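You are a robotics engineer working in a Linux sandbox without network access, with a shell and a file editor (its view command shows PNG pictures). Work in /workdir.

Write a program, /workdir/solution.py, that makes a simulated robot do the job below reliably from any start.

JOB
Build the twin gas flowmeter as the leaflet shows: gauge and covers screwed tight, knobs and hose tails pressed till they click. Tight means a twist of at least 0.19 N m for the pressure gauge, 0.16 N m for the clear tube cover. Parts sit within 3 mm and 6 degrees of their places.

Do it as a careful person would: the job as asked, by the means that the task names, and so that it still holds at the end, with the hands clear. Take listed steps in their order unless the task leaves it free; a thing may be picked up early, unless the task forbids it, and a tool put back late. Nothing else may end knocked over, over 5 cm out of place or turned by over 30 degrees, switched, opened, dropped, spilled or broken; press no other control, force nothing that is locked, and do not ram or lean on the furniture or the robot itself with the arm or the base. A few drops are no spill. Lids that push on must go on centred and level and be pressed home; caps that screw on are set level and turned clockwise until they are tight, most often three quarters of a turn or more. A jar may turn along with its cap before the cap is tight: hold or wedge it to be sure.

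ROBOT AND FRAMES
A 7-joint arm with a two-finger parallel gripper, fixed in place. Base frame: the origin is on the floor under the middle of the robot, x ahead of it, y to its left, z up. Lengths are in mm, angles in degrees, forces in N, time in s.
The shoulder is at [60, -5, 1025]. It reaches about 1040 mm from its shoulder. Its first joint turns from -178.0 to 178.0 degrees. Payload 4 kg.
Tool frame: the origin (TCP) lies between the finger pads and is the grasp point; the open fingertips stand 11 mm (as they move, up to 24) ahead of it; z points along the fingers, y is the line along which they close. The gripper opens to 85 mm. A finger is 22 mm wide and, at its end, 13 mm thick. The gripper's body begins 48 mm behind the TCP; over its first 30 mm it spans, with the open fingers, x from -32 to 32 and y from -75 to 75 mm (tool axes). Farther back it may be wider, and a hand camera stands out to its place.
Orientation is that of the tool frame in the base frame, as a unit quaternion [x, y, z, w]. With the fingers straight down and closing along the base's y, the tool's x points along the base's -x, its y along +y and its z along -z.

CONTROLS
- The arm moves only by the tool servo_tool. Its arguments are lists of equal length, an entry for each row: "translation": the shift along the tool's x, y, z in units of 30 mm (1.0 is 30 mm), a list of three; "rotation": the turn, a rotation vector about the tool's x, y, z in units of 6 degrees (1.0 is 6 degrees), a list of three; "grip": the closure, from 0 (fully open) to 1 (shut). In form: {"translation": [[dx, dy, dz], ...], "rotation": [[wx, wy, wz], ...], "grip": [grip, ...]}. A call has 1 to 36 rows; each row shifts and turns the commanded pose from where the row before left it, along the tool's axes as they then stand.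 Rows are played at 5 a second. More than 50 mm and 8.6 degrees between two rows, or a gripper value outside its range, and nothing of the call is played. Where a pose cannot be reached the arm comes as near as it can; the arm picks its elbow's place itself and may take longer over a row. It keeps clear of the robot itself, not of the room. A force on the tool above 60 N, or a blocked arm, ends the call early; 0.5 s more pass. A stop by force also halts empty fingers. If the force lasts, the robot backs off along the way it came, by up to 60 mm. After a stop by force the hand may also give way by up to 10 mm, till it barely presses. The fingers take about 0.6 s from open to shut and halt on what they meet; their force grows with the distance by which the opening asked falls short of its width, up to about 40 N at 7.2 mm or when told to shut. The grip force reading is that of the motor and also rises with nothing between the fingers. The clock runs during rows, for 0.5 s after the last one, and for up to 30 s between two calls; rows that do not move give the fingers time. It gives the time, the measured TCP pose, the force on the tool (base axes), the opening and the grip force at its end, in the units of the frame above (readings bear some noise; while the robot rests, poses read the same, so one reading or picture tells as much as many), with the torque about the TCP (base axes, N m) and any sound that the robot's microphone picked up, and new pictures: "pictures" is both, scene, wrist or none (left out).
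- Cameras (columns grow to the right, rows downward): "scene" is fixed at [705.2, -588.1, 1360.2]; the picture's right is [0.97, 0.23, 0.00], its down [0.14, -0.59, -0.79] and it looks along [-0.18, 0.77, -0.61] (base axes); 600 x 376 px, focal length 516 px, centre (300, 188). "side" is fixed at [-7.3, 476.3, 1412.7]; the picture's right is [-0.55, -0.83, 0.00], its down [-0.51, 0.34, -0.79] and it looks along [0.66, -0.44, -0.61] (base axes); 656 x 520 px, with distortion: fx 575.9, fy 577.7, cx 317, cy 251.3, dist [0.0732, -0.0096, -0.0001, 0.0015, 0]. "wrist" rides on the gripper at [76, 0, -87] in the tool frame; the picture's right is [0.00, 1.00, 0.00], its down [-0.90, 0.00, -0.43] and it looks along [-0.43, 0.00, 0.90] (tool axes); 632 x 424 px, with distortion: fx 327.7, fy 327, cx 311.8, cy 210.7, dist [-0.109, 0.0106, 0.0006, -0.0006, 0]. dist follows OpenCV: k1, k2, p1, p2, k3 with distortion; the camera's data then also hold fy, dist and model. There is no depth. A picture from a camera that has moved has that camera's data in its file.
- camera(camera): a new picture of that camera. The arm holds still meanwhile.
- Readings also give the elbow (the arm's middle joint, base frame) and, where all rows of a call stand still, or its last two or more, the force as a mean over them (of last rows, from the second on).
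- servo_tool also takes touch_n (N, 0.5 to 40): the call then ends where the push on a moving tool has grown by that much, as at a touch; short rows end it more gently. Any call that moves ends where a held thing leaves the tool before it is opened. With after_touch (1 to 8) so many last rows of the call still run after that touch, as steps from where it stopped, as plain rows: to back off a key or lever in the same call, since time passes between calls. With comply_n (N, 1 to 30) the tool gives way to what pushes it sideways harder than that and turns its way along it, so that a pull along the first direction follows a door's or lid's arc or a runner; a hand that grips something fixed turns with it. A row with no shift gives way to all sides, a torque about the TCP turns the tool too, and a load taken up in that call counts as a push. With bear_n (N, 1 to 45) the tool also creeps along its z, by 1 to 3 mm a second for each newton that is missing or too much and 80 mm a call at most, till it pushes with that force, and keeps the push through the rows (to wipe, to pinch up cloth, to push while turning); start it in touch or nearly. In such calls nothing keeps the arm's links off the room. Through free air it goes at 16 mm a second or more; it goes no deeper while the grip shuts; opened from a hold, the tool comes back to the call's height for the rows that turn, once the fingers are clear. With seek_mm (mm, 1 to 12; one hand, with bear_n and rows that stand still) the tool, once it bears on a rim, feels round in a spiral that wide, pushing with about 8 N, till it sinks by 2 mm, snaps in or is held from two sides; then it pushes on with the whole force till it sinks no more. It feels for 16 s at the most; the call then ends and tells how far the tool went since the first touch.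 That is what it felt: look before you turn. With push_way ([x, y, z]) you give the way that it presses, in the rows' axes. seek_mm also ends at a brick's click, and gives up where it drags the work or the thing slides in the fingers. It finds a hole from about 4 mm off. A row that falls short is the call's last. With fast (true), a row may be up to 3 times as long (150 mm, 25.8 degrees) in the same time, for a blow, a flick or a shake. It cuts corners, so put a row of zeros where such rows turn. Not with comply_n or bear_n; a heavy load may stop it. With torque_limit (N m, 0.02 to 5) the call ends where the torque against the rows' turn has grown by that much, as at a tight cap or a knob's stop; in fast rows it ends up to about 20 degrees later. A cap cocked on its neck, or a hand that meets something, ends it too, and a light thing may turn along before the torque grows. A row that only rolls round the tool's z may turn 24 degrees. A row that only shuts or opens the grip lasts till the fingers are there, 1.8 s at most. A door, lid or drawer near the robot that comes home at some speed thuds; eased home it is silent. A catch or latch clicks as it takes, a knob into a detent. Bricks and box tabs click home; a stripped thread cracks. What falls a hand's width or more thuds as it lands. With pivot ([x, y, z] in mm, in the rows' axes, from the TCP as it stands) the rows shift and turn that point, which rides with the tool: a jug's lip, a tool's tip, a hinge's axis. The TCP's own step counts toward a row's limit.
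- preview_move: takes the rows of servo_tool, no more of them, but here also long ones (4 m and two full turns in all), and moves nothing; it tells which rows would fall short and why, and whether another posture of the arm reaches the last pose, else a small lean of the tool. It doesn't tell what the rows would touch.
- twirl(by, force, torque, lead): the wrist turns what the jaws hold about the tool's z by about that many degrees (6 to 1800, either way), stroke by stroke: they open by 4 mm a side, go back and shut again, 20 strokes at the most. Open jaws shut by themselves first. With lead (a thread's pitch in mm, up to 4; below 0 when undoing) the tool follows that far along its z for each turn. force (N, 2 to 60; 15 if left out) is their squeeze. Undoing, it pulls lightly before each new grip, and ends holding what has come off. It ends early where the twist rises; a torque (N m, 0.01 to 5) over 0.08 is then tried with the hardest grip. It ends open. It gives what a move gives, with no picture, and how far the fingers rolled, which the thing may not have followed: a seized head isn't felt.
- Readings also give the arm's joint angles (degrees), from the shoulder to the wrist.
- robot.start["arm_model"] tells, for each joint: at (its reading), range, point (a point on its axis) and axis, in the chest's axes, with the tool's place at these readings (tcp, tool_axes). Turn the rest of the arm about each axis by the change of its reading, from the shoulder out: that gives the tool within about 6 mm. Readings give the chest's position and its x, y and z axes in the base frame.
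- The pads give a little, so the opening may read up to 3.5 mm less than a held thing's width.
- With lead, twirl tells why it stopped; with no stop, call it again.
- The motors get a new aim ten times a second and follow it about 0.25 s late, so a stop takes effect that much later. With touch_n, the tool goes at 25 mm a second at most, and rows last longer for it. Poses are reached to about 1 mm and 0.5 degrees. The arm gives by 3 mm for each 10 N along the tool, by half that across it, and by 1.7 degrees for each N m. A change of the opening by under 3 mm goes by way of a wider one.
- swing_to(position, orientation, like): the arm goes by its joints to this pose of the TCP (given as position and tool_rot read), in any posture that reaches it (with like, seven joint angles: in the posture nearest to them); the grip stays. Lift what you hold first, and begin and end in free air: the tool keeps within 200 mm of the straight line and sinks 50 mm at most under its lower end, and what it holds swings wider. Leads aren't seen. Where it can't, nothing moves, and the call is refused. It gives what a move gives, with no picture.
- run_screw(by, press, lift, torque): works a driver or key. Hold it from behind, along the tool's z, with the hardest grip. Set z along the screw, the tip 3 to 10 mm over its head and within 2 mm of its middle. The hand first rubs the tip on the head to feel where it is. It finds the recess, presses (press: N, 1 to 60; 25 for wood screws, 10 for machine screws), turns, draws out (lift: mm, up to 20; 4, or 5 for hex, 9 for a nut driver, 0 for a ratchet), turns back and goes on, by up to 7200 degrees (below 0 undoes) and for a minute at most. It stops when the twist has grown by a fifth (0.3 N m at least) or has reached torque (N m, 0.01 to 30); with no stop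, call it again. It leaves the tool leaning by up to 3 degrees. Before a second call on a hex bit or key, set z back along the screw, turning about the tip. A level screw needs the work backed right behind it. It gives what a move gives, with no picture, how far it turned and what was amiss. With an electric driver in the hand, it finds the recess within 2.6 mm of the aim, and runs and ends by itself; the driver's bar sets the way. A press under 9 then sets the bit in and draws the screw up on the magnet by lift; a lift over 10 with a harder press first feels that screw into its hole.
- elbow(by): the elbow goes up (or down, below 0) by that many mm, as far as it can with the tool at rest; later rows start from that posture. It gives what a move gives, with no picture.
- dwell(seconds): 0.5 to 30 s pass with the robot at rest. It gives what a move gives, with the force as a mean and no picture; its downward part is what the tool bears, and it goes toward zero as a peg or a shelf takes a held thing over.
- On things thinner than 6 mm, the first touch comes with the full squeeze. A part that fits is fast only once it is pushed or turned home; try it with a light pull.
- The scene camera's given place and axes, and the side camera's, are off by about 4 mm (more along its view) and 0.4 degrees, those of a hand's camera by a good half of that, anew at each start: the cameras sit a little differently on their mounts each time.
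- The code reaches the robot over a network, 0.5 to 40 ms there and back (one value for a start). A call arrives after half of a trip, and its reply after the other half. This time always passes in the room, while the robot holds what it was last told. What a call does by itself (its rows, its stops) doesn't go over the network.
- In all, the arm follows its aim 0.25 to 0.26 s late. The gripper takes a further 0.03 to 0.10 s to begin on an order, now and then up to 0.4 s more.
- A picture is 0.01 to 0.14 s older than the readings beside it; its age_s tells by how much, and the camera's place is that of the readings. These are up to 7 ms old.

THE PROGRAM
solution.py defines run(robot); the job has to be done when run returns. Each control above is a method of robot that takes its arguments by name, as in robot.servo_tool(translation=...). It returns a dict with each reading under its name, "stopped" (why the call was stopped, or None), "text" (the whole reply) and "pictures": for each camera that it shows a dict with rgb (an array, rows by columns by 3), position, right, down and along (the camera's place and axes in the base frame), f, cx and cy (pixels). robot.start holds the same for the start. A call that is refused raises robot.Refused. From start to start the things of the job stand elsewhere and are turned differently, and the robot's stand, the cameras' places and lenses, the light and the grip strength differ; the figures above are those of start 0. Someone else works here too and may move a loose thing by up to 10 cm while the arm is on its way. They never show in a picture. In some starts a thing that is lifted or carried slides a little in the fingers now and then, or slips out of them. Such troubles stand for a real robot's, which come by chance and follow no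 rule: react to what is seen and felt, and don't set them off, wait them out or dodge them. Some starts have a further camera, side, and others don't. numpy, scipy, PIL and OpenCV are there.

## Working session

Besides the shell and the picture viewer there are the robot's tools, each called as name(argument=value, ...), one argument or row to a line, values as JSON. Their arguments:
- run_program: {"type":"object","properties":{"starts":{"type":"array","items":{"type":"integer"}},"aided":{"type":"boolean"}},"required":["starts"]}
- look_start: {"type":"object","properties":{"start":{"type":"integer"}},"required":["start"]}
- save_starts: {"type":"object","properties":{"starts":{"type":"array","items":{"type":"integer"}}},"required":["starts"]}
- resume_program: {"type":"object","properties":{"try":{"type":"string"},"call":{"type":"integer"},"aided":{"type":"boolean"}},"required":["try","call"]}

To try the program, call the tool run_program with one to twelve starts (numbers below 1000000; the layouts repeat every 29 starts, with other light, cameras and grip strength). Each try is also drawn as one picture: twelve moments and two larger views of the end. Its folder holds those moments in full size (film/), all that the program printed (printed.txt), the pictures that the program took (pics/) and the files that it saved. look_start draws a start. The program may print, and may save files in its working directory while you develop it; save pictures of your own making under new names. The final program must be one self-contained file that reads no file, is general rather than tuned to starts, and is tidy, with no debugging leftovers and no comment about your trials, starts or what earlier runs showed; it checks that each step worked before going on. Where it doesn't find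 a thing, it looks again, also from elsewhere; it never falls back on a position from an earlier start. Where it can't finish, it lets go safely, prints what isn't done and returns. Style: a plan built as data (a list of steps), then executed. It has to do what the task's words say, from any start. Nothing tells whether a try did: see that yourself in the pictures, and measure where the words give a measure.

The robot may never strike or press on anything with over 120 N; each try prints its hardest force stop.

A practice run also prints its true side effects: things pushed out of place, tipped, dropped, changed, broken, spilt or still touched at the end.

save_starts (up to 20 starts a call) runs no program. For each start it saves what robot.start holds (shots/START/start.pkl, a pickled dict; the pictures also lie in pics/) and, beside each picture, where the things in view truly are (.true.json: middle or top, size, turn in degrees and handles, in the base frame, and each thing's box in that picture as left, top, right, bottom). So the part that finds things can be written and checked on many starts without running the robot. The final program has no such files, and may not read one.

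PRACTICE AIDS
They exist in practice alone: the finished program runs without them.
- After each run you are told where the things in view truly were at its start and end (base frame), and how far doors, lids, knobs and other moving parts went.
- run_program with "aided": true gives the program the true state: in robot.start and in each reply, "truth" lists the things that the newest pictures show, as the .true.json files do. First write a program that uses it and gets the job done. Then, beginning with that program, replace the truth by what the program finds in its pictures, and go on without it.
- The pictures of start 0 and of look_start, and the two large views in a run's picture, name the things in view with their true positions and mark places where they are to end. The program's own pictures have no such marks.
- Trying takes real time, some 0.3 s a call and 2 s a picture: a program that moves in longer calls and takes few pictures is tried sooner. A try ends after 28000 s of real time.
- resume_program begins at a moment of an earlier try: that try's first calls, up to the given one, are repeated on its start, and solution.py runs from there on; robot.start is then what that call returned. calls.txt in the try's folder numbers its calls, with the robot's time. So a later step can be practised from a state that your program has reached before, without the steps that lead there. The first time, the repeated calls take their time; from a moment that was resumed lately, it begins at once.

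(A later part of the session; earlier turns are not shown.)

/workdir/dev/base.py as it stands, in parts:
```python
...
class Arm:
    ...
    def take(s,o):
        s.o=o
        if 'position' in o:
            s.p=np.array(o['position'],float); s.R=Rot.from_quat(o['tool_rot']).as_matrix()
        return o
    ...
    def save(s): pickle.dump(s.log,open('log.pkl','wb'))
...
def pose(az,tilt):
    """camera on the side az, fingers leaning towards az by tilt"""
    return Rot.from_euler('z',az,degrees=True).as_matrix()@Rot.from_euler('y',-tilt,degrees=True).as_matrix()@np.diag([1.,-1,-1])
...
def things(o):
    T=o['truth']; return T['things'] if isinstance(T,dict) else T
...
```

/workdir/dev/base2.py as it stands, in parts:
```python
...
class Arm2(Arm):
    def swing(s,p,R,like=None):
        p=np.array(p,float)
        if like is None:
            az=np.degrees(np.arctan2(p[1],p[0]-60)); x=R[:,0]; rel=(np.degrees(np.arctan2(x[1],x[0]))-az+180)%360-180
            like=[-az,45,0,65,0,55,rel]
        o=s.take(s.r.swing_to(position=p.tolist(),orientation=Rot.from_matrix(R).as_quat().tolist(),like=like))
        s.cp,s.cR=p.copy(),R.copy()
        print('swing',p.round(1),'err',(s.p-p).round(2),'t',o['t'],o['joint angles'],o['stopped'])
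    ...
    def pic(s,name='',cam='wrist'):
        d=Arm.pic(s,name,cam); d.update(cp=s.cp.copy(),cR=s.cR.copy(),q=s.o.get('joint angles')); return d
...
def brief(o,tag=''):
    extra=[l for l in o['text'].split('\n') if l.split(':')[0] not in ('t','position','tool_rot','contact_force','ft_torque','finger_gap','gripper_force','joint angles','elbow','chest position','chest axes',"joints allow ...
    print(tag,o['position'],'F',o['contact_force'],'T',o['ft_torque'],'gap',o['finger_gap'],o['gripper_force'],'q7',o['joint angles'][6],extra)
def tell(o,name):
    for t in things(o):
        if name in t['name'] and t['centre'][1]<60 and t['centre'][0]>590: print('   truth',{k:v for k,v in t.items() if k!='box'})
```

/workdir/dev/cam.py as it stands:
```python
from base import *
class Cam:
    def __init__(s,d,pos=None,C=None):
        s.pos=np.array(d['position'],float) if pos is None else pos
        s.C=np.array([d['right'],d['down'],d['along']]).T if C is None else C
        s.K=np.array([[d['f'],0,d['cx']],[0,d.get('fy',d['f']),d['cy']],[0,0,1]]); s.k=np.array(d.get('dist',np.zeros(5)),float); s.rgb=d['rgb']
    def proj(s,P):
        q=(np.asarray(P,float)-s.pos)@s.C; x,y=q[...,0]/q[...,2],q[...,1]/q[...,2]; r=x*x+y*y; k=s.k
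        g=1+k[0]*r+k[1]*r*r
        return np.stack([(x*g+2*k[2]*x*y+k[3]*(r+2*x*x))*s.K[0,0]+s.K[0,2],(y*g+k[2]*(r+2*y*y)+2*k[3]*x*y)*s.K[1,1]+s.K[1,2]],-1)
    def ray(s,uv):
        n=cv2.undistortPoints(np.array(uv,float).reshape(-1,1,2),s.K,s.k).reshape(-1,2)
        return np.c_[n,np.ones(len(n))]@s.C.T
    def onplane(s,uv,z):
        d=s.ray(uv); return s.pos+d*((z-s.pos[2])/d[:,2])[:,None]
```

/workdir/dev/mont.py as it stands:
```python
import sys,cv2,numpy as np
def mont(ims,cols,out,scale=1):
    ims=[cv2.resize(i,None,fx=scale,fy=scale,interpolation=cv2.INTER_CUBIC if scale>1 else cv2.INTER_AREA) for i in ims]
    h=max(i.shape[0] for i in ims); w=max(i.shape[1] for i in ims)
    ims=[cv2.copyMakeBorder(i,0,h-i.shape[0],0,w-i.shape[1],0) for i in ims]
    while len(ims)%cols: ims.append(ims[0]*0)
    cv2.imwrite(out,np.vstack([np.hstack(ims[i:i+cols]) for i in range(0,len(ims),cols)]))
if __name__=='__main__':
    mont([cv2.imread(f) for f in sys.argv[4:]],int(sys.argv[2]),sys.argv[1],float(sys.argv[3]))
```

```bash
cd /workdir; sed -e "s/mean force: //; s/'size': [^]]*\], //; s/'name': //" runs/009_start0/printed.txt | grep -v "^push.*, -\?0\.[0-9]*\] $" | cut -c1-170 | head -120; python3 - <<'E'
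import sys,pickle; sys.path.insert(0,'dev')
from mont import *
L=pickle.load(open('runs/009_start0/log.pkl','rb'))
mont([d['rgb'][100:400,160:460,::-1] for d in L if d['name']!='x'],6,'v/a.png',1.05)
E
```

```text
swing [ 560.   50. 1050.] err [-0.4  0.3 -0.4] t 8.8 [5.2, 27.0, -0.7, 70.4, 0.3, 82.7, -5.8] None
swing [ 399.  175. 1020.] err [-0.3  0.2  0.3] t 11.9 [4.7, 13.8, -28.1, 97.4, 6.9, 70.5, -34.5] None
glide [-0.2  0.2 -0.4]
go [398.7 175.6 799.5] err [ 0.1 -0.3 -0.7] [ 0.    0.   -0.11] F [-0.3, 0.3, -0.5] [0.0, -0.01, -0.02] gap 41.6 39.6 t 19.4 ['[-0.03, 0.03, 0.1]']
glide [0.72 0.07 0.3 ]
push 830.4 [685.2, -56.0, 832.1] [-4.68, -0.67, 2.76] 
push 828.9 [685.2, -56.0, 832.1] [-5.19, -0.64, 4.51] 
54 [685.4 -56.4 831.8]
   truth {'pressure gauge', 'centre': [685.0, -56.0, 809.0], 'yaw': -151.0, 'tilt': 0, 'foot_top_z': [793.0, 825.0]}
234 [685.6 -56.3 832.1]
   truth {'pressure gauge', 'centre': [685.0, -56.0, 808.0], 'yaw': 29.0, 'tilt': 0, 'foot_top_z': [792.0, 824.0]}
414 [685.6 -56.5 834.2]
   truth {'pressure gauge', 'centre': [685.0, -56.0, 807.0], 'yaw': -152.0, 'tilt': 0, 'foot_top_z': [791.0, 823.0]}
594 [685.5 -55.6 835.7]
   truth {'pressure gauge', 'centre': [685.0, -56.0, 807.0], 'yaw': 28.0, 'tilt': 0, 'foot_top_z': [791.0, 823.0]}
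774 [685.5 -56.3 839. ]
   truth {'pressure gauge', 'centre': [685.0, -56.0, 806.0], 'yaw': -152.0, 'tilt': 0, 'foot_top_z': [790.0, 822.0]}
954 [686.7 -56.1 845. ]
   truth {'pressure gauge', 'centre': [685.0, -56.0, 805.0], 'yaw': 28.0, 'tilt': 0, 'foot_top_z': [789.0, 821.0]}
1134 [686.8 -57.9 851.7]
   truth {'pressure gauge', 'centre': [685.0, -56.0, 805.0], 'yaw': -4.0, 'tilt': 0, 'foot_top_z': [789.0, 821.0]}
1314 [687.1 -57.1 859.2]
   truth {'pressure gauge', 'centre': [685.0, -56.0, 805.0], 'yaw': -4.0, 'tilt': 0, 'foot_top_z': [789.0, 821.0]}
1494 [686.8 -57.7 867.2]
   truth {'pressure gauge', 'centre': [685.0, -56.0, 805.0], 'yaw': -4.0, 'tilt': 0, 'foot_top_z': [789.0, 821.0]}
1674 [687.1 -58.1 876.9]
   truth {'pressure gauge', 'centre': [685.0, -56.0, 805.0], 'yaw': -4.0, 'tilt': 0, 'foot_top_z': [789.0, 821.0]}
1854 [686.9 -57.6 888. ]
   truth {'pressure gauge', 'centre': [685.0, -56.0, 805.0], 'yaw': -4.0, 'tilt': 0, 'foot_top_z': [789.0, 821.0]}
2034 [687.  -57.8 898. ]
   truth {'pressure gauge', 'centre': [685.0, -56.0, 805.0], 'yaw': -4.0, 'tilt': 0, 'foot_top_z': [789.0, 821.0]}
go [685.9 -56.  898. ] err [ 0.69 -2.05 13.2 ] [  0.05  -0.41 -17.9 ] F [0.1, 0.3, 0.7] [0.0, 0.02, 0.0] gap 54.9 0.0 t 333.4 ['[-0.01, 0.07, 0.03]']
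   truth {'pressure gauge', 'centre': [685.0, -56.0, 805.0], 'yaw': -4.0, 'tilt': 0, 'foot_top_z': [789.0, 821.0]}
go [685.9 -56.  948. ] err [ 1.69 -2.25 13.3 ] [  0.02  -0.26 -17.76] F [-0.5, -0.4, 0.5] [0.03, 0.0, 0.02] gap 54.9 0.0 t 338.2 []
swing [ 559.  185. 1020.] err [-0.1 -0.1  0.1] t 341.3 [6.4, 34.4, -26.5, 67.1, 14.9, 81.7, -31.2] None
glide [-0.3  0.4 -0.9]
go [559.  185.3 793.3] err [-0.3  0.1 -0.3] [-0.11  0.    0.23] F [0.5, 0.0, -0.2] [0.03, 0.01, -0.02] gap 22.2 39.8 t 348.9 ['[0.07, 0.0, 0.0]']
glide [ 0.59  0.46 -0.4 ]
push 813.0 [640.5, -98.2, 814.0] [-1.27, -0.24, 1.9] 
push 811.5 [640.6, -98.3, 813.7] [-2.38, 0.14, 5.37] 
push 810.0 [640.6, -98.6, 813.3] [-3.1, 0.24, 6.62] 
push 808.5 [640.7, -98.7, 813.2] [-3.91, 0.08, 8.46] 
push 807.0 [640.7, -98.7, 813.1] [-5.43, 0.33, 11.69] 
push 805.5 [640.8, -98.8, 813.0] [-5.63, 0.55, 13.26] 
push 804.0 [640.8, -98.8, 813.0] [-7.36, 0.42, 16.07] 
go [640.4 -98.2 813. ] err [ 0.16 -0.4   0.7 ] [ 0.27 -0.24 -0.01] F [0.4, -0.1, 0.5] [-0.02, 0.01, -0.01] gap 35.6 0.1 t 378.1 ['[0.09, -0.28, 0.01]']
   truth {'rubber seal cup', 'centre': [641.0, -98.0, 789.0], 'yaw': -107.0, 'tilt': 0, 'foot_top_z': [779.0, 798.0]}
swing [ 524.  318. 1020.] err [-0.2 -0.1 -0.3] t 383.4 [14.8, 42.8, -45.3, 59.0, 29.1, 87.9, -22.6] None
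glide [-0.3  0.   0.7]
go [524.  317.1 825.3] err [-0.3  0.9  0.4] [-0.11 -0.03  0.13] F [0.4, -0.2, -0.3] [0.0, -0.03, -0.02] gap 16.0 39.9 t 391.5 ['[0.13, 0.01, 0.08]']
glide [-0.11 -0.74  0.3 ]
push 863.9 [640.8, -98.5, 865.0] [0.01, 0.21, 1.69] 
push 862.4 [640.9, -98.5, 864.9] [-0.25, 0.27, 3.78] 
push 860.9 [640.9, -98.5, 864.9] [-1.04, 0.02, 6.81] 
push 859.4 [641.0, -98.5, 864.9] [-1.5, 0.23, 8.27] 
push 857.9 [641.1, -98.5, 864.9] [-2.46, 0.32, 11.47] 
push 856.4 [641.2, -98.5, 864.6] [-3.0, 0.12, 12.98] 
push 854.9 [641.2, -98.6, 864.6] [-2.8, 0.14, 15.07] 
push 853.4 [641.5, -98.7, 864.6] [-3.04, 0.47, 18.13] 
go [640.6 -99.4 864.6] err [-0.84  0.1  -1.2 ] [-0.11  0.04 -0.01] F [-0.2, -0.4, 0.1] [-0.01, 0.0, 0.01] gap 28.6 0.0 t 425.1 ['[0.26, -0.18, 0.29]']
   truth {'scale tube', 'centre': [641.0, -99.0, 823.0], 'yaw': -126.0, 'tilt': 0, 'foot_top_z': [783.0, 863.0]}
swing [ 583.   -3. 1020.] err [-0.3  0.4  0.1] t 429.9 [0.0, 30.4, 0.6, 70.2, -0.1, 79.3, -45.6] None
glide [-0.3  0.   0.1]
go [582.2  -2.8 773.2] err [ 0.5 -0.2  0.1] [-0.15 -0.06 -0.05] F [0.4, 1.2, -0.1] [0.0, 0.0, 0.0] gap 9.6 40.2 t 438.3 ['[0.02, -0.15, 0.09]']
glide [0.19 0.26 1.  ]
go [640.2 -98.8 890.8] err [ 0.86 -0.1  -0.1 ] [ 0.    0.   -0.01] F [0.4, -0.3, -0.5] [-0.01, -0.01, 0.02] gap 21.9 0.0 t 456.6 ['[-0.03, 0.26, -0.09]']
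   truth {'red float', 'centre': [640.0, -99.0, 812.0], 'yaw': -125.0, 'tilt': 0, 'foot_top_z': [803.0, 821.0]}
   truth {'red float', 'centre': [632.0, 54.0, 749.0], 'yaw': 154.0, 'tilt': 0, 'foot_top_z': [740.0, 758.0]}
swing [ 501.   17. 1020.] err [ 0.  -0.2  0.1] t 462.1 [-13.6, 21.1, -22.3, 87.1, 8.2, 73.2, 20.3] None
glide [-0.1  1.3  0. ]
go [501.1  17.9 773.5] err [-0.2  0.4  0.6] [ 0.11  0.03 -0.09] F [-0.3, -0.1, 0.4] [0.0, 0.01, -0.01] gap 20.6 39.6 t 469.7 ['[0.16, -0.15, 0.16]']
glide [-0.11 -0.04  0.7 ]
push 887.2 [641.1, -99.0, 889.2] [-0.23, -0.6, 3.25] 
push 885.7 [641.2, -98.7, 889.2] [-0.59, -0.89, 5.03] 
push 884.2 [640.7, -99.1, 888.9] [-0.51, -0.41, 7.49] 
push 882.7 [640.7, -99.0, 888.9] [-0.43, -0.73, 8.62] 
push 881.2 [640.7, -99.0, 888.9] [-1.23, -0.28, 10.43] 
push 879.7 [640.8, -99.0, 888.9] [-1.87, -0.4, 13.04] 
push 878.2 [640.9, -99.0, 888.9] [-1.93, -0.57, 14.79] 
go [640.6 -99.  888.9] err [-0.14  0.4   0.  ] [-0.04 -0.11 -0.16] F [-0.3, -0.5, -0.5] [-0.01, -0.03, 0.0] gap 33.7 0.0 t 498.4 ['[-0.05, -0.08, 0.13]']
   truth {'white tube stopper', 'centre': [640.0, -99.0, 865.0], 'yaw': -33.0, 'tilt': 0, 'foot_top_z': [855.0, 875.0]}
swing [ 496.  224. 1020.] err [-0.1  0.4 -0.1] t 502.5 [8.6, 29.2, -30.9, 76.9, 15.0, 77.8, -39.3] None
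glide [0.8 0.7 0.2]
go [496.6 223.9 864.9] err [0.3 0.7 0.4] [ 0.   -0.23  0.11] F [0.3, -0.5, -0.1] [-0.01, 0.01, 0.0] gap 36.1 39.4 t 509.5 ['[0.17, -0.07, 0.17]']
glide [ 0.29 -0.24 -0.1 ]
go [640.5 -98.4 900.5] err [-0.04 -0.2   0.  ] [ 0.    0.   -0.05] F [0.2, -0.6, -0.4] [0.01, 0.03, -0.02] gap 36.1 40.1 t 522.4 []
push 891.5 [641.2, -99.6, 890.3] [1.26, -1.15, -1.16] 
push 888.5 [641.2, -99.6, 890.3] [0.48, -2.35, 1.5] 
push 887.0 [641.2, -99.6, 890.3] [-0.48, -2.48, 4.32] 
54 [640.3 -99.  889.7]
   truth {'clear tube cover', 'centre': [640.0, -99.0, 836.0], 'yaw': -104.0, 'tilt': 0, 'foot_top_z': [785.0, 888.0]}
234 [640.3 -98.6 890. ]
   truth {'clear tube cover', 'centre': [640.0, -99.0, 836.0], 'yaw': 76.0, 'tilt': 0, 'foot_top_z': [784.0, 887.0]}
414 [640.1 -99.3 891.7]
   truth {'clear tube cover', 'centre': [640.0, -99.0, 835.0], 'yaw': -104.0, 'tilt': 0, 'foot_top_z': [783.0, 886.0]}
594 [640.5 -98.2 893. ]
   truth {'clear tube cover', 'centre': [640.0, -99.0, 834.0], 'yaw': 76.0, 'tilt': 0, 'foot_top_z': [783.0, 886.0]}
774 [640.4 -98.7 895.7]
   truth {'clear tube cover', 'centre': [640.0, -99.0, 833.0], 'yaw': -105.0, 'tilt': 0, 'foot_top_z': [782.0, 885.0]}
954 [640.5 -98.9 899.4]
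   truth {'clear tube cover', 'centre': [640.0, -99.0, 833.0], 'yaw': 75.0, 'tilt': 0, 'foot_top_z': [781.0, 884.0]}
1134 [641.5 -98.5 907.2]
   truth {'clear tube cover', 'centre': [640.0, -99.0, 832.0], 'yaw': -107.0, 'tilt': 0, 'foot_top_z': [780.0, 883.0]}
1314 [640.5 -98.5 910.6]
   truth {'clear tube cover', 'centre': [640.0, -99.0, 831.0], 'yaw': 80.0, 'tilt': 0, 'foot_top_z': [780.0, 883.0]}
1494 [640.9 -99.3 915.9]
   truth {'clear tube cover', 'centre': [640.0, -99.0, 831.0], 'yaw': 80.0, 'tilt': 0, 'foot_top_z': [780.0, 883.0]}
1674 [640.9 -98.9 919.6]
   truth {'clear tube cover', 'centre': [640.0, -99.0, 831.0], 'yaw': 80.0, 'tilt': 0, 'foot_top_z': [780.0, 883.0]}
1854 [640.1 -98.6 926.3]
   truth {'clear tube cover', 'centre': [640.0, -99.0, 831.0], 'yaw': 80.0, 'tilt': 0, 'foot_top_z': [780.0, 883.0]}
2034 [640.5 -98.3 932.6]
   truth {'clear tube cover', 'centre': [640.0, -99.0, 831.0], 'yaw': 80.0, 'tilt': 0, 'foot_top_z': [780.0, 883.0]}
go [640.5 -98.4 932.6] err [-0.54  0.1   9.4 ] [ 0.06 -0.25 -0.46] F [-0.3, 0.9, -0.5] [0.01, -0.01, -0.05] gap 51.5 0.1 t 830.9 ['[0.01, -0.19, -0.07]']
   truth {'clear tube cover', 'centre': [640.0, -99.0, 831.0], 'yaw': 80.0, 'tilt': 0, 'foot_top_z': [780.0, 883.0]}
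```

View /workdir/v/a.png

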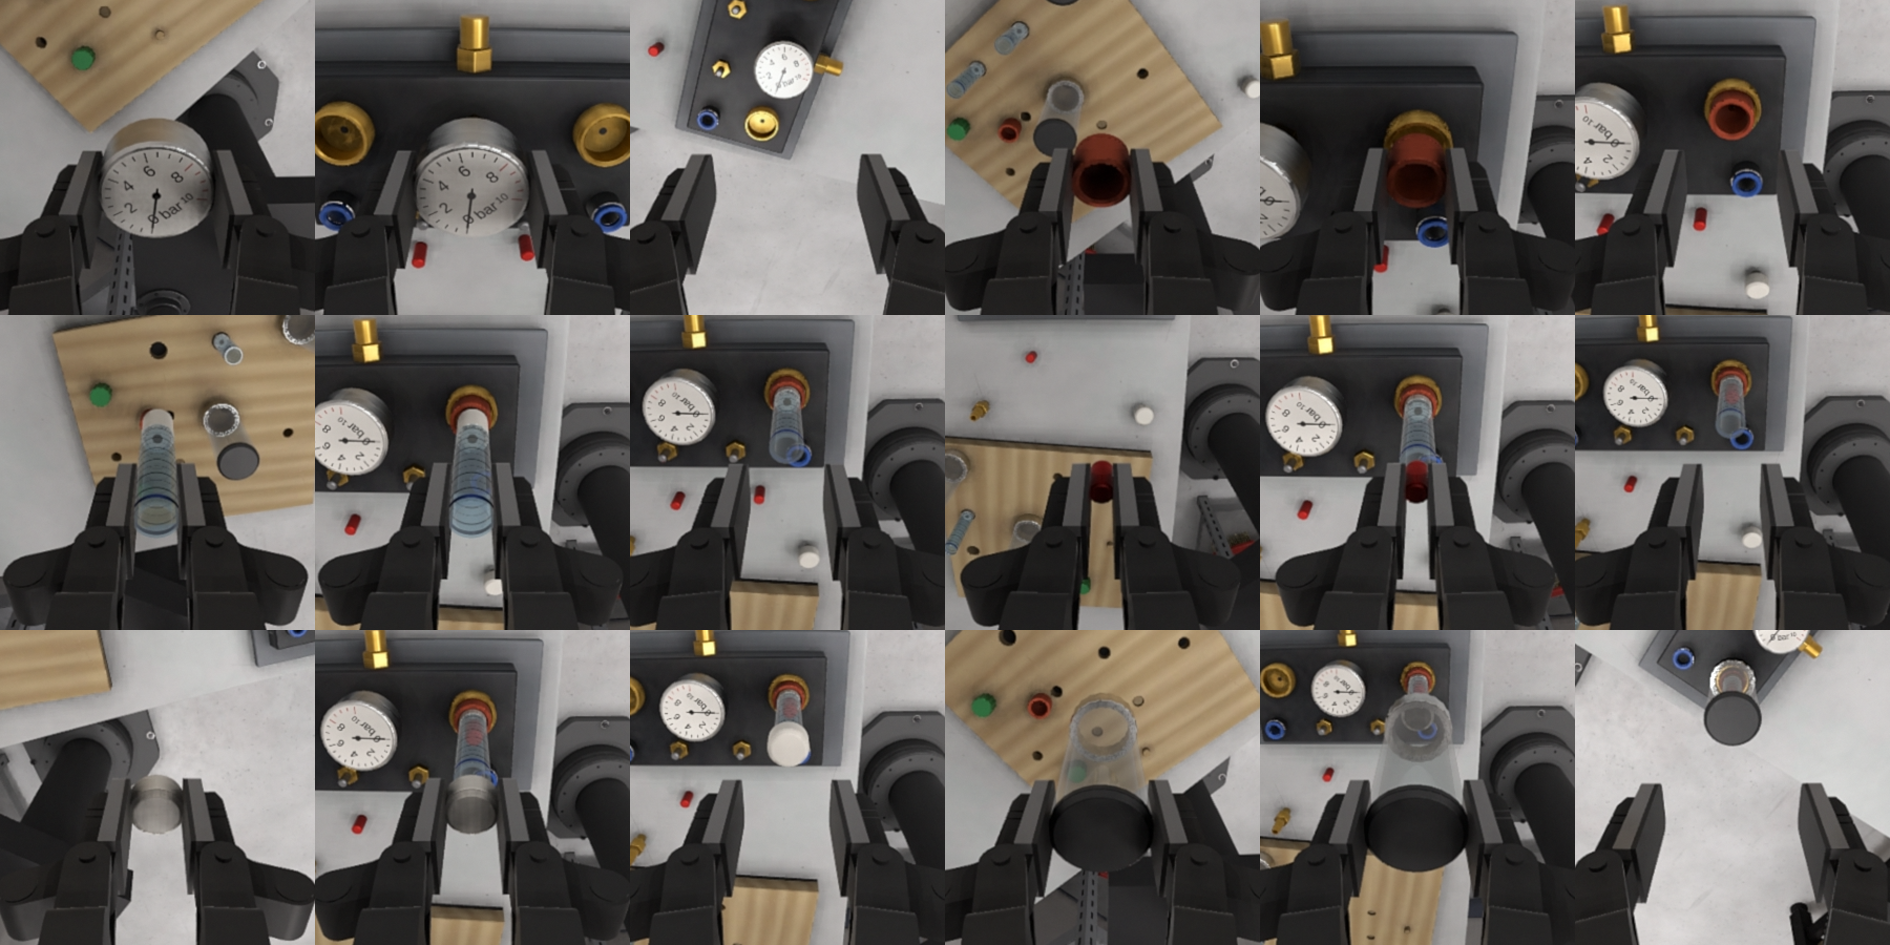

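```bash
cd /workdir; cat >> dev/base2.py <<'E'
def ik(p,R):
    W=np.array(p)-309.5*R[:,2]-[60,0,1025]; d=np.linalg.norm(W); q1=np.arctan2(W[1],W[0])
    q4=np.arccos(np.clip((d*d-420.8**2-314.4**2)/(2*420.8*314.4),-1,1))
    q2=np.arctan2(np.hypot(*W[:2]),W[2])-np.arctan2(314.4*np.sin(q4),420.8+314.4*np.cos(q4))
    M=Rot.from_euler('ZY',[q1,q2+q4]).as_matrix().T@R@np.diag([-1,-1,1])
    a,b,c=Rot.from_matrix(M).as_euler('ZYZ'); w=lambda x:(x+np.pi)%(2*np.pi)-np.pi
    S=[np.degrees([q1,q2,0,q4,-a,b,-c]),np.degrees([q1,q2,0,q4,w(np.pi-a),-b,w(np.pi-c)])]
    return min(S,key=lambda q:max(abs(q[4]),abs(q[6]))).tolist()
E
cat > solution.py <<'E'
import sys; sys.path.insert(0,'/workdir/dev')
from base2 import *
def run(robot):
    a=Arm2(robot); T=things(robot.start)
    B=lambda x,y:np.array([672.9,-43.0])+Rot.from_euler('z',-136.1,degrees=True).as_matrix()[:2,:2]@[x,y]
    sw=lambda p,R:(print('like',np.round(ik(p,R))),a.swing(p,R,ik(p,R)))
    def go(p,R=None,**k):
        a.cp,a.cR=a.p.copy(),a.R.copy(); return a.go(p,R,**k)
    g=lambda n:[t for t in T if t['name']==n]
    G=lambda w:1-w/85
    for az,w in ((10,0),(100,0),(100,85),(100,30)):
        sw([760,-60,900],pose(az,15*(az==10))) if w==0 else go(a.p,grip=G(w),hold=3)
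        go(a.p,grip=G(w),hold=3,quiet=True); a.pic('hand','scene'); a.pic('hand','side')
    go(a.p+[0,0,100],quiet=True)
    def glide(p,R):
        for h in (6,4,2,0): go(np.array(p)+[0,0,h],R,quiet=True,step=3)
    c=g('pressure gauge')[0]['centre']; R=pose(20,0)
    sw([c[0],c[1],1020],R); go([c[0],c[1],810],grip=G(56),quiet=True); glide([c[0],c[1],797],R); a.go(a.cp,grip=1,hold=3); go([c[0],c[1],920],quiet=True)
    R=pose(60,0); go([*B(0,18),920],R,quiet=True); go([*B(0,18),843],R,quiet=True); glide([*B(0,18),833],R); a.go(a.cp-[0,0,8],touch_n=3,step=2)
    z0=a.p[2]
    for k in range(11):
        Rs=pose(60,0); a.go(a.cp-[0,0,2],quiet=True)
        o=a.take(robot.servo_tool(translation=[[0,0,.001]]*22,rotation=[[0,0,8/6]]*22,grip=[1]*22,torque_limit=.15)); brief(o,'stroke %d'%k); print('   ',o['joint angles'])
        if o['stopped']: break
        a.cp,a.cR=a.p.copy(),a.R.copy(); a.go(a.cp,grip=G(52),hold=2); z0-=.73
        go([*B(0,18),z0],pose(-30,0),quiet=True); go([*B(0,18),z0],Rs,quiet=True); go([*B(0,18),z0],Rs); a.go(a.cp,grip=1,hold=2)
    a.pic('x'); tell(a.o,'gauge')
    for i in range(16):
        o=a.take(robot.servo_tool(translation=[[0,0,0]]*4,rotation=[[0,0,.5]]+[[0,0,0]]*3,grip=[1]*4)); brief(o,'more %.1f'%np.degrees(np.arctan2(a.R[1,0],a.R[0,0])))
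    a.pic('x'); tell(a.o,'gauge')
    for i in range(5):
        o=a.take(robot.servo_tool(translation=[[.1,0,0]]+[[0,0,0]]*3,rotation=[[0,0,0]]*4,grip=[1]*4)); brief(o,'shove')
    a.pic('x'); tell(a.o,'gauge'); tell(a.o,'block')
    a.cp,a.cR=a.p.copy(),a.R.copy(); a.go(a.cp,grip=G(70),hold=3); go(a.p+[0,0,150])
    a.save()
E
```

```text
(no output)
```

run_program(
  starts=[0],
  aided=true,
)

```text
start 0: the program ran to its end; ended at 201 s after 116 calls; force stops 0; side effects: none; picture: runs/010_start0/film.png
truly, at the start (base frame, mm): gas block middle [676.0, -46.0, 768.0], turned -136.0 degrees; rubber seal cup middle [559.0, 185.0, 769.0], turned -60.0 degrees; scale tube middle [524.0, 318.0, 784.0], turned -51.0 degrees; red float middle [583.0, -3.0, 749.0], turned -136.0 degrees; white tube stopper middle [501.0, 17.0, 750.0], turned 44.0 degrees; rubber seal cup middle [456.0, 288.0, 769.0], turned 7.0 degrees; scale tube middle [565.0, 268.0, 784.0], turned -51.0 degrees; red float middle [632.0, 54.0, 749.0], turned 154.0 degrees; white tube stopper middle [767.0, 148.0, 750.0], turned 28.0 degrees; pressure gauge middle [399.0, 175.0, 776.0], turned -51.0 degrees; clear tube cover middle [496.0, 224.0, 811.0], turned -4.0 degrees; green valve knob middle [456.0, 348.0, 769.0], turned 176.0 degrees; brass hose tail middle [637.0, 136.0, 760.0], turned 123.0 degrees; clear tube cover middle [620.0, 213.0, 811.0], turned -9.0 degrees; green valve knob middle [377.0, 253.0, 769.0], turned 146.0 degrees; brass hose tail middle [811.0, 98.0, 760.0], turned -95.0 degrees
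truly, at the end (base frame, mm): gas block middle [676.0, -46.0, 768.0], turned -136.0 degrees; rubber seal cup middle [559.0, 185.0, 769.0], turned -60.0 degrees; scale tube middle [524.0, 318.0, 784.0], turned -51.0 degrees; red float middle [583.0, -3.0, 749.0], turned -136.0 degrees; white tube stopper middle [501.0, 17.0, 750.0], turned 44.0 degrees; rubber seal cup middle [456.0, 288.0, 769.0], turned 7.0 degrees; scale tube middle [565.0, 268.0, 784.0], turned -51.0 degrees; red float middle [632.0, 54.0, 749.0], turned 154.0 degrees; white tube stopper middle [767.0, 148.0, 750.0], turned 28.0 degrees; pressure gauge middle [685.0, -56.0, 803.0], turned -11.0 degrees; clear tube cover middle [496.0, 224.0, 811.0], turned -4.0 degrees; green valve knob middle [456.0, 348.0, 769.0], turned 176.0 degrees; brass hose tail middle [637.0, 136.0, 760.0], turned 123.0 degrees; clear tube cover middle [620.0, 213.0, 811.0], turned -9.0 degrees; green valve knob middle [377.0, 253.0, 769.0], turned 146.0 degrees; brass hose tail middle [811.0, 98.0, 760.0], turned -95.0 degrees
T [-0.01, 0.01, 0.82] gap 41.2 38.5 q7 26.2 ['mean force: [0.07, -0.26, 0.1]']
more 17.6 [685.9, -56.0, 825.2] F [0.0, 0.4, -0.5] T [-0.08, -0.01, 0.95] gap 41.6 39.8 q7 23.8 ['mean force: [0.61, -0.46, -0.19]']
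more 14.0 [686.0, -56.0, 825.2] F [-0.1, -0.5, 0.7] T [-0.03, 0.0, 0.64] gap 42.1 39.9 q7 20.6 ['mean force: [0.48, -0.4, -0.02]']
more 11.0 [686.0, -56.0, 825.2] F [-0.2, -0.3, 0.7] T [0.02, -0.01, 0.62] gap 42.1 39.9 q7 18.0 ['mean force: [0.04, -0.46, 0.29]']
more 7.7 [685.3, -56.3, 825.2] F [-0.3, -0.7, 0.5] T [-0.03, 0.04, 0.51] gap 42.1 40.2 q7 15.1 ['mean force: [-0.14, -0.69, -0.01]']
more 4.4 [685.6, -56.2, 825.2] F [-0.6, -0.2, -0.4] T [-0.04, 0.02, 0.28] gap 41.8 39.8 q7 12.1 ['mean force: [0.5, 0.08, 0.11]']
more 1.8 [685.6, -56.3, 825.2] F [0.1, -0.4, 0.5] T [0.0, -0.03, 0.42] gap 41.3 38.4 q7 9.8 ['mean force: [0.16, -0.04, 0.18]']
more -0.7 [685.7, -56.3, 825.2] F [0.3, -1.4, -0.2] T [0.02, -0.02, 0.65] gap 41.3 38.1 q7 7.7 ['mean force: [0.31, -0.66, 0.13]']
more -3.6 [685.6, -56.3, 825.2] F [0.5, -2.5, -0.2] T [-0.01, -0.04, 0.87] gap 41.7 38.1 q7 5.2 ['mean force: [0.75, -2.27, 0.12]']
   truth {'name': 'pressure gauge', 'centre': [685.0, -56.0, 803.0], 'size': [42.0, 42.0, 32.0], 'yaw': -11.0, 'tilt': 0, 'foot_top_z': [787.0, 819.0]}
shove [685.7, -56.3, 825.2] F [-3.8, -1.6, 0.4] T [0.04, 0.01, 0.79] gap 41.7 38.8 q7 5.1 ['mean force: [-3.67, -1.9, 1.28]']
shove [686.1, -56.2, 825.3] F [-10.1, -1.3, 3.8] T [0.05, 0.1, 0.69] gap 41.7 39.1 q7 4.9 ['mean force: [-9.37, -1.52, 3.12]']
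shove [686.4, -56.2, 825.2] F [-15.6, -1.0, 5.9] T [0.02, 0.23, 0.55] gap 41.7 38.8 q7 4.6 ['mean force: [-15.99, -0.4, 5.4]']
shove [686.6, -56.2, 825.2] F [-19.4, 0.8, 7.6] T [0.01, 0.36, 0.49] gap 41.7 39.1 q7 4.3 ['mean force: [-19.96, 0.72, 6.83]']
shove [686.8, -56.4, 824.9] F [-25.8, 0.8, 8.5] T [0.02, 0.48, 0.3] gap 41.7 39.5 q7 4.0 ['mean force: [-26.67, 1.46, 8.27]']
   truth {'name': 'pressure gauge', 'centre': [685.0, -56.0, 803.0], 'size': [42.0, 42.0, 32.0], 'yaw': -11.0, 'tilt': 0, 'foot_top_z': [787.0, 819.0]}
   truth {'name': 'gas block', 'centre': [676.0, -46.0, 768.0], 'size': [220.0, 129.0, 56.0], 'yaw': -136.0, 'tilt': 0, 'foot_top_z': [740.0, 796.0]}
go [686.8 -56.4 824.9] err [0.1 0.  0.2] [ 0.12  0.11 -0.  ] F [-1.0, 0.0, -0.8] [0.06, -0.03, -0.01] gap 70.5 0.1 t 199.5 ['mean force: [-0.1, -0.3, 0.05]']
go [686.9 -56.4 975.1] err [7.  1.  0.1] [-0.09 -2.06 -0.58] F [-0.2, 0.8, -0.3] [-0.01, 0.04, -0.02] gap 70.5 0.1 t 200.8 []
```

```bash
cd /workdir; sed -e "s/mean force: //; s/'size': [^]]*\], //; s/'name': //" runs/010_start0/printed.txt | cut -c1-260 | head -74 | grep -v "gap 5"; python3 - <<'E'
import sys,pickle; sys.path.insert(0,'dev')
from cam import *
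from mont import *
L=pickle.load(open('runs/010_start0/log.pkl','rb'))
ims=[]
for d in L[:8]:
    c=Cam(d); R=d['R']; v=d['p']-c.pos; v/=np.linalg.norm(v)
    n=R[:,0] if abs(v@R[:,0])>abs(v@R[:,1]) else R[:,1]; u=R[:,1] if abs(v@R[:,0])>abs(v@R[:,1]) else R[:,0]
    X,Z=np.meshgrid(np.arange(-110,130,.5),np.arange(-230,40,.5))
    uv=c.proj(d['p']+X[...,None]*u+Z[...,None]*R[:,2]).astype(np.float32); im=cv2.remap(d['rgb'][...,::-1],uv[...,0],uv[...,1],cv2.INTER_CUBIC)
    im=(255*(im/255.)**.6).astype(np.uint8)
    for x in range(-100,130,20):
        for z in range(-220,40,20): cv2.circle(im,((x+110)*2,(z+230)*2),1+(x==0 or z==0),(0,0,255),-1)
    cv2.putText(im,str((R.T@v).round(2)),(5,530),0,.5,(0,255,255))
    ims.append(im)
mont(ims,4,'v/a.png')
E
```

```text
like [-7. 51.  0. 57. -5. 58. 19.]
swing [760. -60. 900.] err [ 0.5 -0.3  0.4] t 10.1 [-7.2, 50.8, -0.7, 56.1, -4.3, 59.0, 18.6] None
like [ -5.  68.   0.  18.  -0.  94. 105.]
swing [760. -60. 900.] err [0.  0.1 0.4] t 17.1 [-5.5, 67.8, -3.5, 17.7, 3.3, 94.6, 104.2] None
go [759.9 -60.  900.1] err [0. 0. 0.] [0. 0. 0.] F [-0.1, 0.1, -0.1] [-0.01, 0.02, 0.01] gap 84.9 0.1 t 20.6 ['[0.0, 0.11, -0.09]']
go [759.9 -60.  900.1] err [0. 0. 0.] [0. 0. 0.] F [-0.2, 0.4, 1.0] [-0.03, -0.01, 0.0] gap 29.9 0.0 t 23.8 ['[-0.11, 0.09, 0.16]']
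like [27. 12.  0. 98. -0. 70. -7.]
swing [ 399.  175. 1020.] err [0.1 0.  0.3] t 33.1 [28.0, 11.6, 1.1, 98.3, -0.3, 69.9, -6.9] None
go [399. 175. 797.] err [-0.1 -0.1  0.7] [-0.02  0.11 -0.08] F [0.7, 0.6, -0.8] [0.01, 0.0, 0.01] gap 42.0 40.0 t 39.8 ['[0.15, -0.11, 0.24]']
go [685.4 -56.  825. ] err [-0.18 -0.33  5.9 ] [ 0.16 -0.04 -0.25] F [-1.0, 0.5, 0.4] [0.04, -0.04, 0.01] gap 42.0 40.4 t 48.8 ["stopped in row 3: the force on the tool changed by as much as was asked; the commanded pose now lies on the row's line, as far alon
stroke 0 [685.3, -55.8, 830.1] F [-0.8, 0.1, 2.4] T [-0.04, 0.01, 0.04] gap 42.0 39.2 q7 -94.5 []
    [8.7, 56.9, 33.1, 61.0, -29.2, 69.7, -94.5]
go [685.4 -56.  830.2] err [ 0.02 -0.33  0.93] [ 0.26  0.02 -0.25] F [-0.8, 0.6, 1.7] [0.01, 0.0, -0.04] gap 42.0 40.4 t 63.5 ['[-0.28, 0.0, 1.1]']
stroke 1 [685.1, -56.0, 830.5] F [-0.7, 0.6, 3.5] T [0.0, 0.03, 0.0] gap 42.0 39.3 q7 -93.7 []
    [9.0, 56.8, 33.5, 61.3, -29.5, 69.5, -93.7]
go [685.4 -56.  829.4] err [ 0.42  0.37 -0.04] [0.1  0.06 0.1 ] F [-0.7, -0.5, 0.9] [-0.03, 0.0, -0.02] gap 41.7 39.5 t 78.1 ['[-0.26, 0.24, 0.28]']
stroke 2 [685.0, -56.6, 828.9] F [-5.6, 0.6, 4.5] T [-0.03, -0.21, 0.04] gap 41.7 39.7 q7 -93.8 []
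    [9.2, 57.0, 33.9, 61.3, -29.8, 69.5, -93.8]
go [685.4 -56.  828.7] err [ 0.22  0.27 -0.01] [ 0.   0.  -0.1] F [0.4, -0.1, 0.2] [0.0, 0.02, 0.0] gap 41.6 39.2 t 93.2 ['[0.15, 0.04, 0.17]']
stroke 3 [684.9, -56.4, 828.0] F [-0.6, -3.7, 2.2] T [-0.24, -0.14, 0.03] gap 41.6 39.6 q7 -94.3 []
    [8.9, 56.9, 33.3, 61.4, -29.3, 69.2, -94.3]
go [685.4 -56.  828. ] err [0.22 0.27 0.22] [ 0.08  0.31 -0.16] F [0.4, 0.6, 0.3] [-0.02, 0.0, 0.03] gap 41.2 39.6 t 108.3 ['[0.23, -0.04, -0.07]']
stroke 4 [685.2, -56.5, 827.3] F [-4.9, 0.3, 3.9] T [-0.08, -0.25, 0.03] gap 41.2 39.7 q7 -94.8 []
    [8.5, 56.9, 32.3, 61.3, -28.7, 69.1, -94.8]
go [685.4 -56.  827.2] err [0.02 0.17 0.65] [ 0.16 -0.04 -0.25] F [0.3, -0.8, 0.8] [-0.01, 0.02, 0.02] gap 41.5 39.5 t 123.3 ['[0.66, -0.25, 0.11]']
stroke 5 [685.2, -56.4, 827.2] F [-0.5, -0.9, 2.8] T [0.03, 0.09, 0.02] gap 41.5 39.6 q7 -94.7 []
    [8.5, 56.6, 32.0, 61.7, -28.4, 68.5, -94.7]
go [685.4 -56.  826.5] err [ 0.22  0.37 -0.12] [ 0.04  0.16 -0.25] F [0.0, 0.8, 1.0] [0.04, -0.04, 0.01] gap 42.1 39.3 t 138.0 ['[-0.48, 0.14, 0.32]']
stroke 6 [684.9, -56.7, 825.4] F [-2.5, -0.8, 2.6] T [0.0, -0.01, 0.02] gap 42.1 39.9 q7 -94.5 []
    [8.3, 56.8, 31.7, 61.6, -28.2, 68.5, -94.5]
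go [685.4 -56.  825.8] err [ 0.12 -0.13  0.61] [0.35 0.07 0.26] F [1.3, 0.2, -0.5] [-0.02, 0.01, 0.0] gap 41.8 39.7 t 152.8 ['[0.22, 0.23, 0.34]']
stroke 7 [685.1, -56.3, 825.4] F [-1.9, 0.2, 3.4] T [0.0, 0.07, 0.02] gap 41.8 39.3 q7 -93.5 []
    [8.6, 56.8, 32.6, 61.9, -29.2, 68.5, -93.5]
go [685.4 -56.  825.1] err [0.12 0.07 0.34] [ 0.2   0.11 -0.41] F [-1.9, 2.8, 0.4] [-0.01, -0.06, 0.01] gap 41.5 39.6 t 167.4 ['[-0.57, 1.27, 0.48]']
stroke 8 [685.5, -56.0, 825.3] F [-0.7, 1.0, 0.2] T [0.02, 0.03, -0.21] gap 41.5 39.6 q7 45.6 ['stopped in row 4: the torque grew by the amount asked; the commanded pose is now the measured one']
    [-7.0, 54.9, -3.9, 60.2, 3.5, 65.1, 45.6]
   truth {'pressure gauge', 'centre': [685.0, -56.0, 803.0], 'yaw': 3.0, 'tilt': 0, 'foot_top_z': [787.0, 819.0]}
more 40.6 [685.5, -56.0, 825.3] F [0.3, 0.3, 0.7] T [-0.01, 0.03, 0.24] gap 41.5 38.8 q7 44.1 ['[0.08, 0.27, 0.12]']
more 37.3 [685.5, -56.0, 825.3] F [-0.8, 0.0, -0.3] T [-0.01, -0.01, 0.3] gap 41.5 39.3 q7 41.2 ['[0.02, -0.16, 0.04]']
more 34.4 [685.5, -56.0, 825.3] F [0.4, -0.3, 0.5] T [0.0, 0.02, 0.33] gap 41.5 39.5 q7 38.7 ['[0.24, 0.22, -0.06]']
more 31.6 [685.5, -56.0, 825.3] F [-0.8, -0.2, 0.6] T [0.01, 0.02, 0.35] gap 41.5 39.6 q7 36.1 ['[0.11, -0.36, -0.03]']
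more 28.5 [685.5, -56.0, 825.3] F [0.2, -0.6, -0.5] T [-0.04, -0.01, 0.28] gap 41.5 39.8 q7 33.4 ['[0.31, -0.42, 0.01]']
more 25.5 [685.6, -56.0, 825.3] F [0.6, 0.0, -0.5] T [0.0, 0.01, 0.36] gap 41.5 39.0 q7 30.8 ['[0.43, -0.33, 0.09]']
more 22.8 [685.8, -55.9, 825.3] F [0.5, -0.5, 0.0] T [0.0, 0.0, 0.56] gap 41.2 38.3 q7 28.4 ['[0.44, -0.6, 0.33]']
more 20.4 [685.7, -56.0, 825.3] F [0.4, -1.1, -0.2] T [-0.01, 0.01, 0.82] gap 41.2 38.5 q7 26.2 ['[0.07, -0.26, 0.1]']
more 17.6 [685.9, -56.0, 825.2] F [0.0, 0.4, -0.5] T [-0.08, -0.01, 0.95] gap 41.6 39.8 q7 23.8 ['[0.61, -0.46, -0.19]']
more 14.0 [686.0, -56.0, 825.2] F [-0.1, -0.5, 0.7] T [-0.03, 0.0, 0.64] gap 42.1 39.9 q7 20.6 ['[0.48, -0.4, -0.02]']
more 11.0 [686.0, -56.0, 825.2] F [-0.2, -0.3, 0.7] T [0.02, -0.01, 0.62] gap 42.1 39.9 q7 18.0 ['[0.04, -0.46, 0.29]']
more 7.7 [685.3, -56.3, 825.2] F [-0.3, -0.7, 0.5] T [-0.03, 0.04, 0.51] gap 42.1 40.2 q7 15.1 ['[-0.14, -0.69, -0.01]']
more 4.4 [685.6, -56.2, 825.2] F [-0.6, -0.2, -0.4] T [-0.04, 0.02, 0.28] gap 41.8 39.8 q7 12.1 ['[0.5, 0.08, 0.11]']
more 1.8 [685.6, -56.3, 825.2] F [0.1, -0.4, 0.5] T [0.0, -0.03, 0.42] gap 41.3 38.4 q7 9.8 ['[0.16, -0.04, 0.18]']
more -0.7 [685.7, -56.3, 825.2] F [0.3, -1.4, -0.2] T [0.02, -0.02, 0.65] gap 41.3 38.1 q7 7.7 ['[0.31, -0.66, 0.13]']
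more -3.6 [685.6, -56.3, 825.2] F [0.5, -2.5, -0.2] T [-0.01, -0.04, 0.87] gap 41.7 38.1 q7 5.2 ['[0.75, -2.27, 0.12]']
   truth {'pressure gauge', 'centre': [685.0, -56.0, 803.0], 'yaw': -11.0, 'tilt': 0, 'foot_top_z': [787.0, 819.0]}
shove [685.7, -56.3, 825.2] F [-3.8, -1.6, 0.4] T [0.04, 0.01, 0.79] gap 41.7 38.8 q7 5.1 ['[-3.67, -1.9, 1.28]']
shove [686.1, -56.2, 825.3] F [-10.1, -1.3, 3.8] T [0.05, 0.1, 0.69] gap 41.7 39.1 q7 4.9 ['[-9.37, -1.52, 3.12]']
shove [686.4, -56.2, 825.2] F [-15.6, -1.0, 5.9] T [0.02, 0.23, 0.55] gap 41.7 38.8 q7 4.6 ['[-15.99, -0.4, 5.4]']
shove [686.6, -56.2, 825.2] F [-19.4, 0.8, 7.6] T [0.01, 0.36, 0.49] gap 41.7 39.1 q7 4.3 ['[-19.96, 0.72, 6.83]']
```

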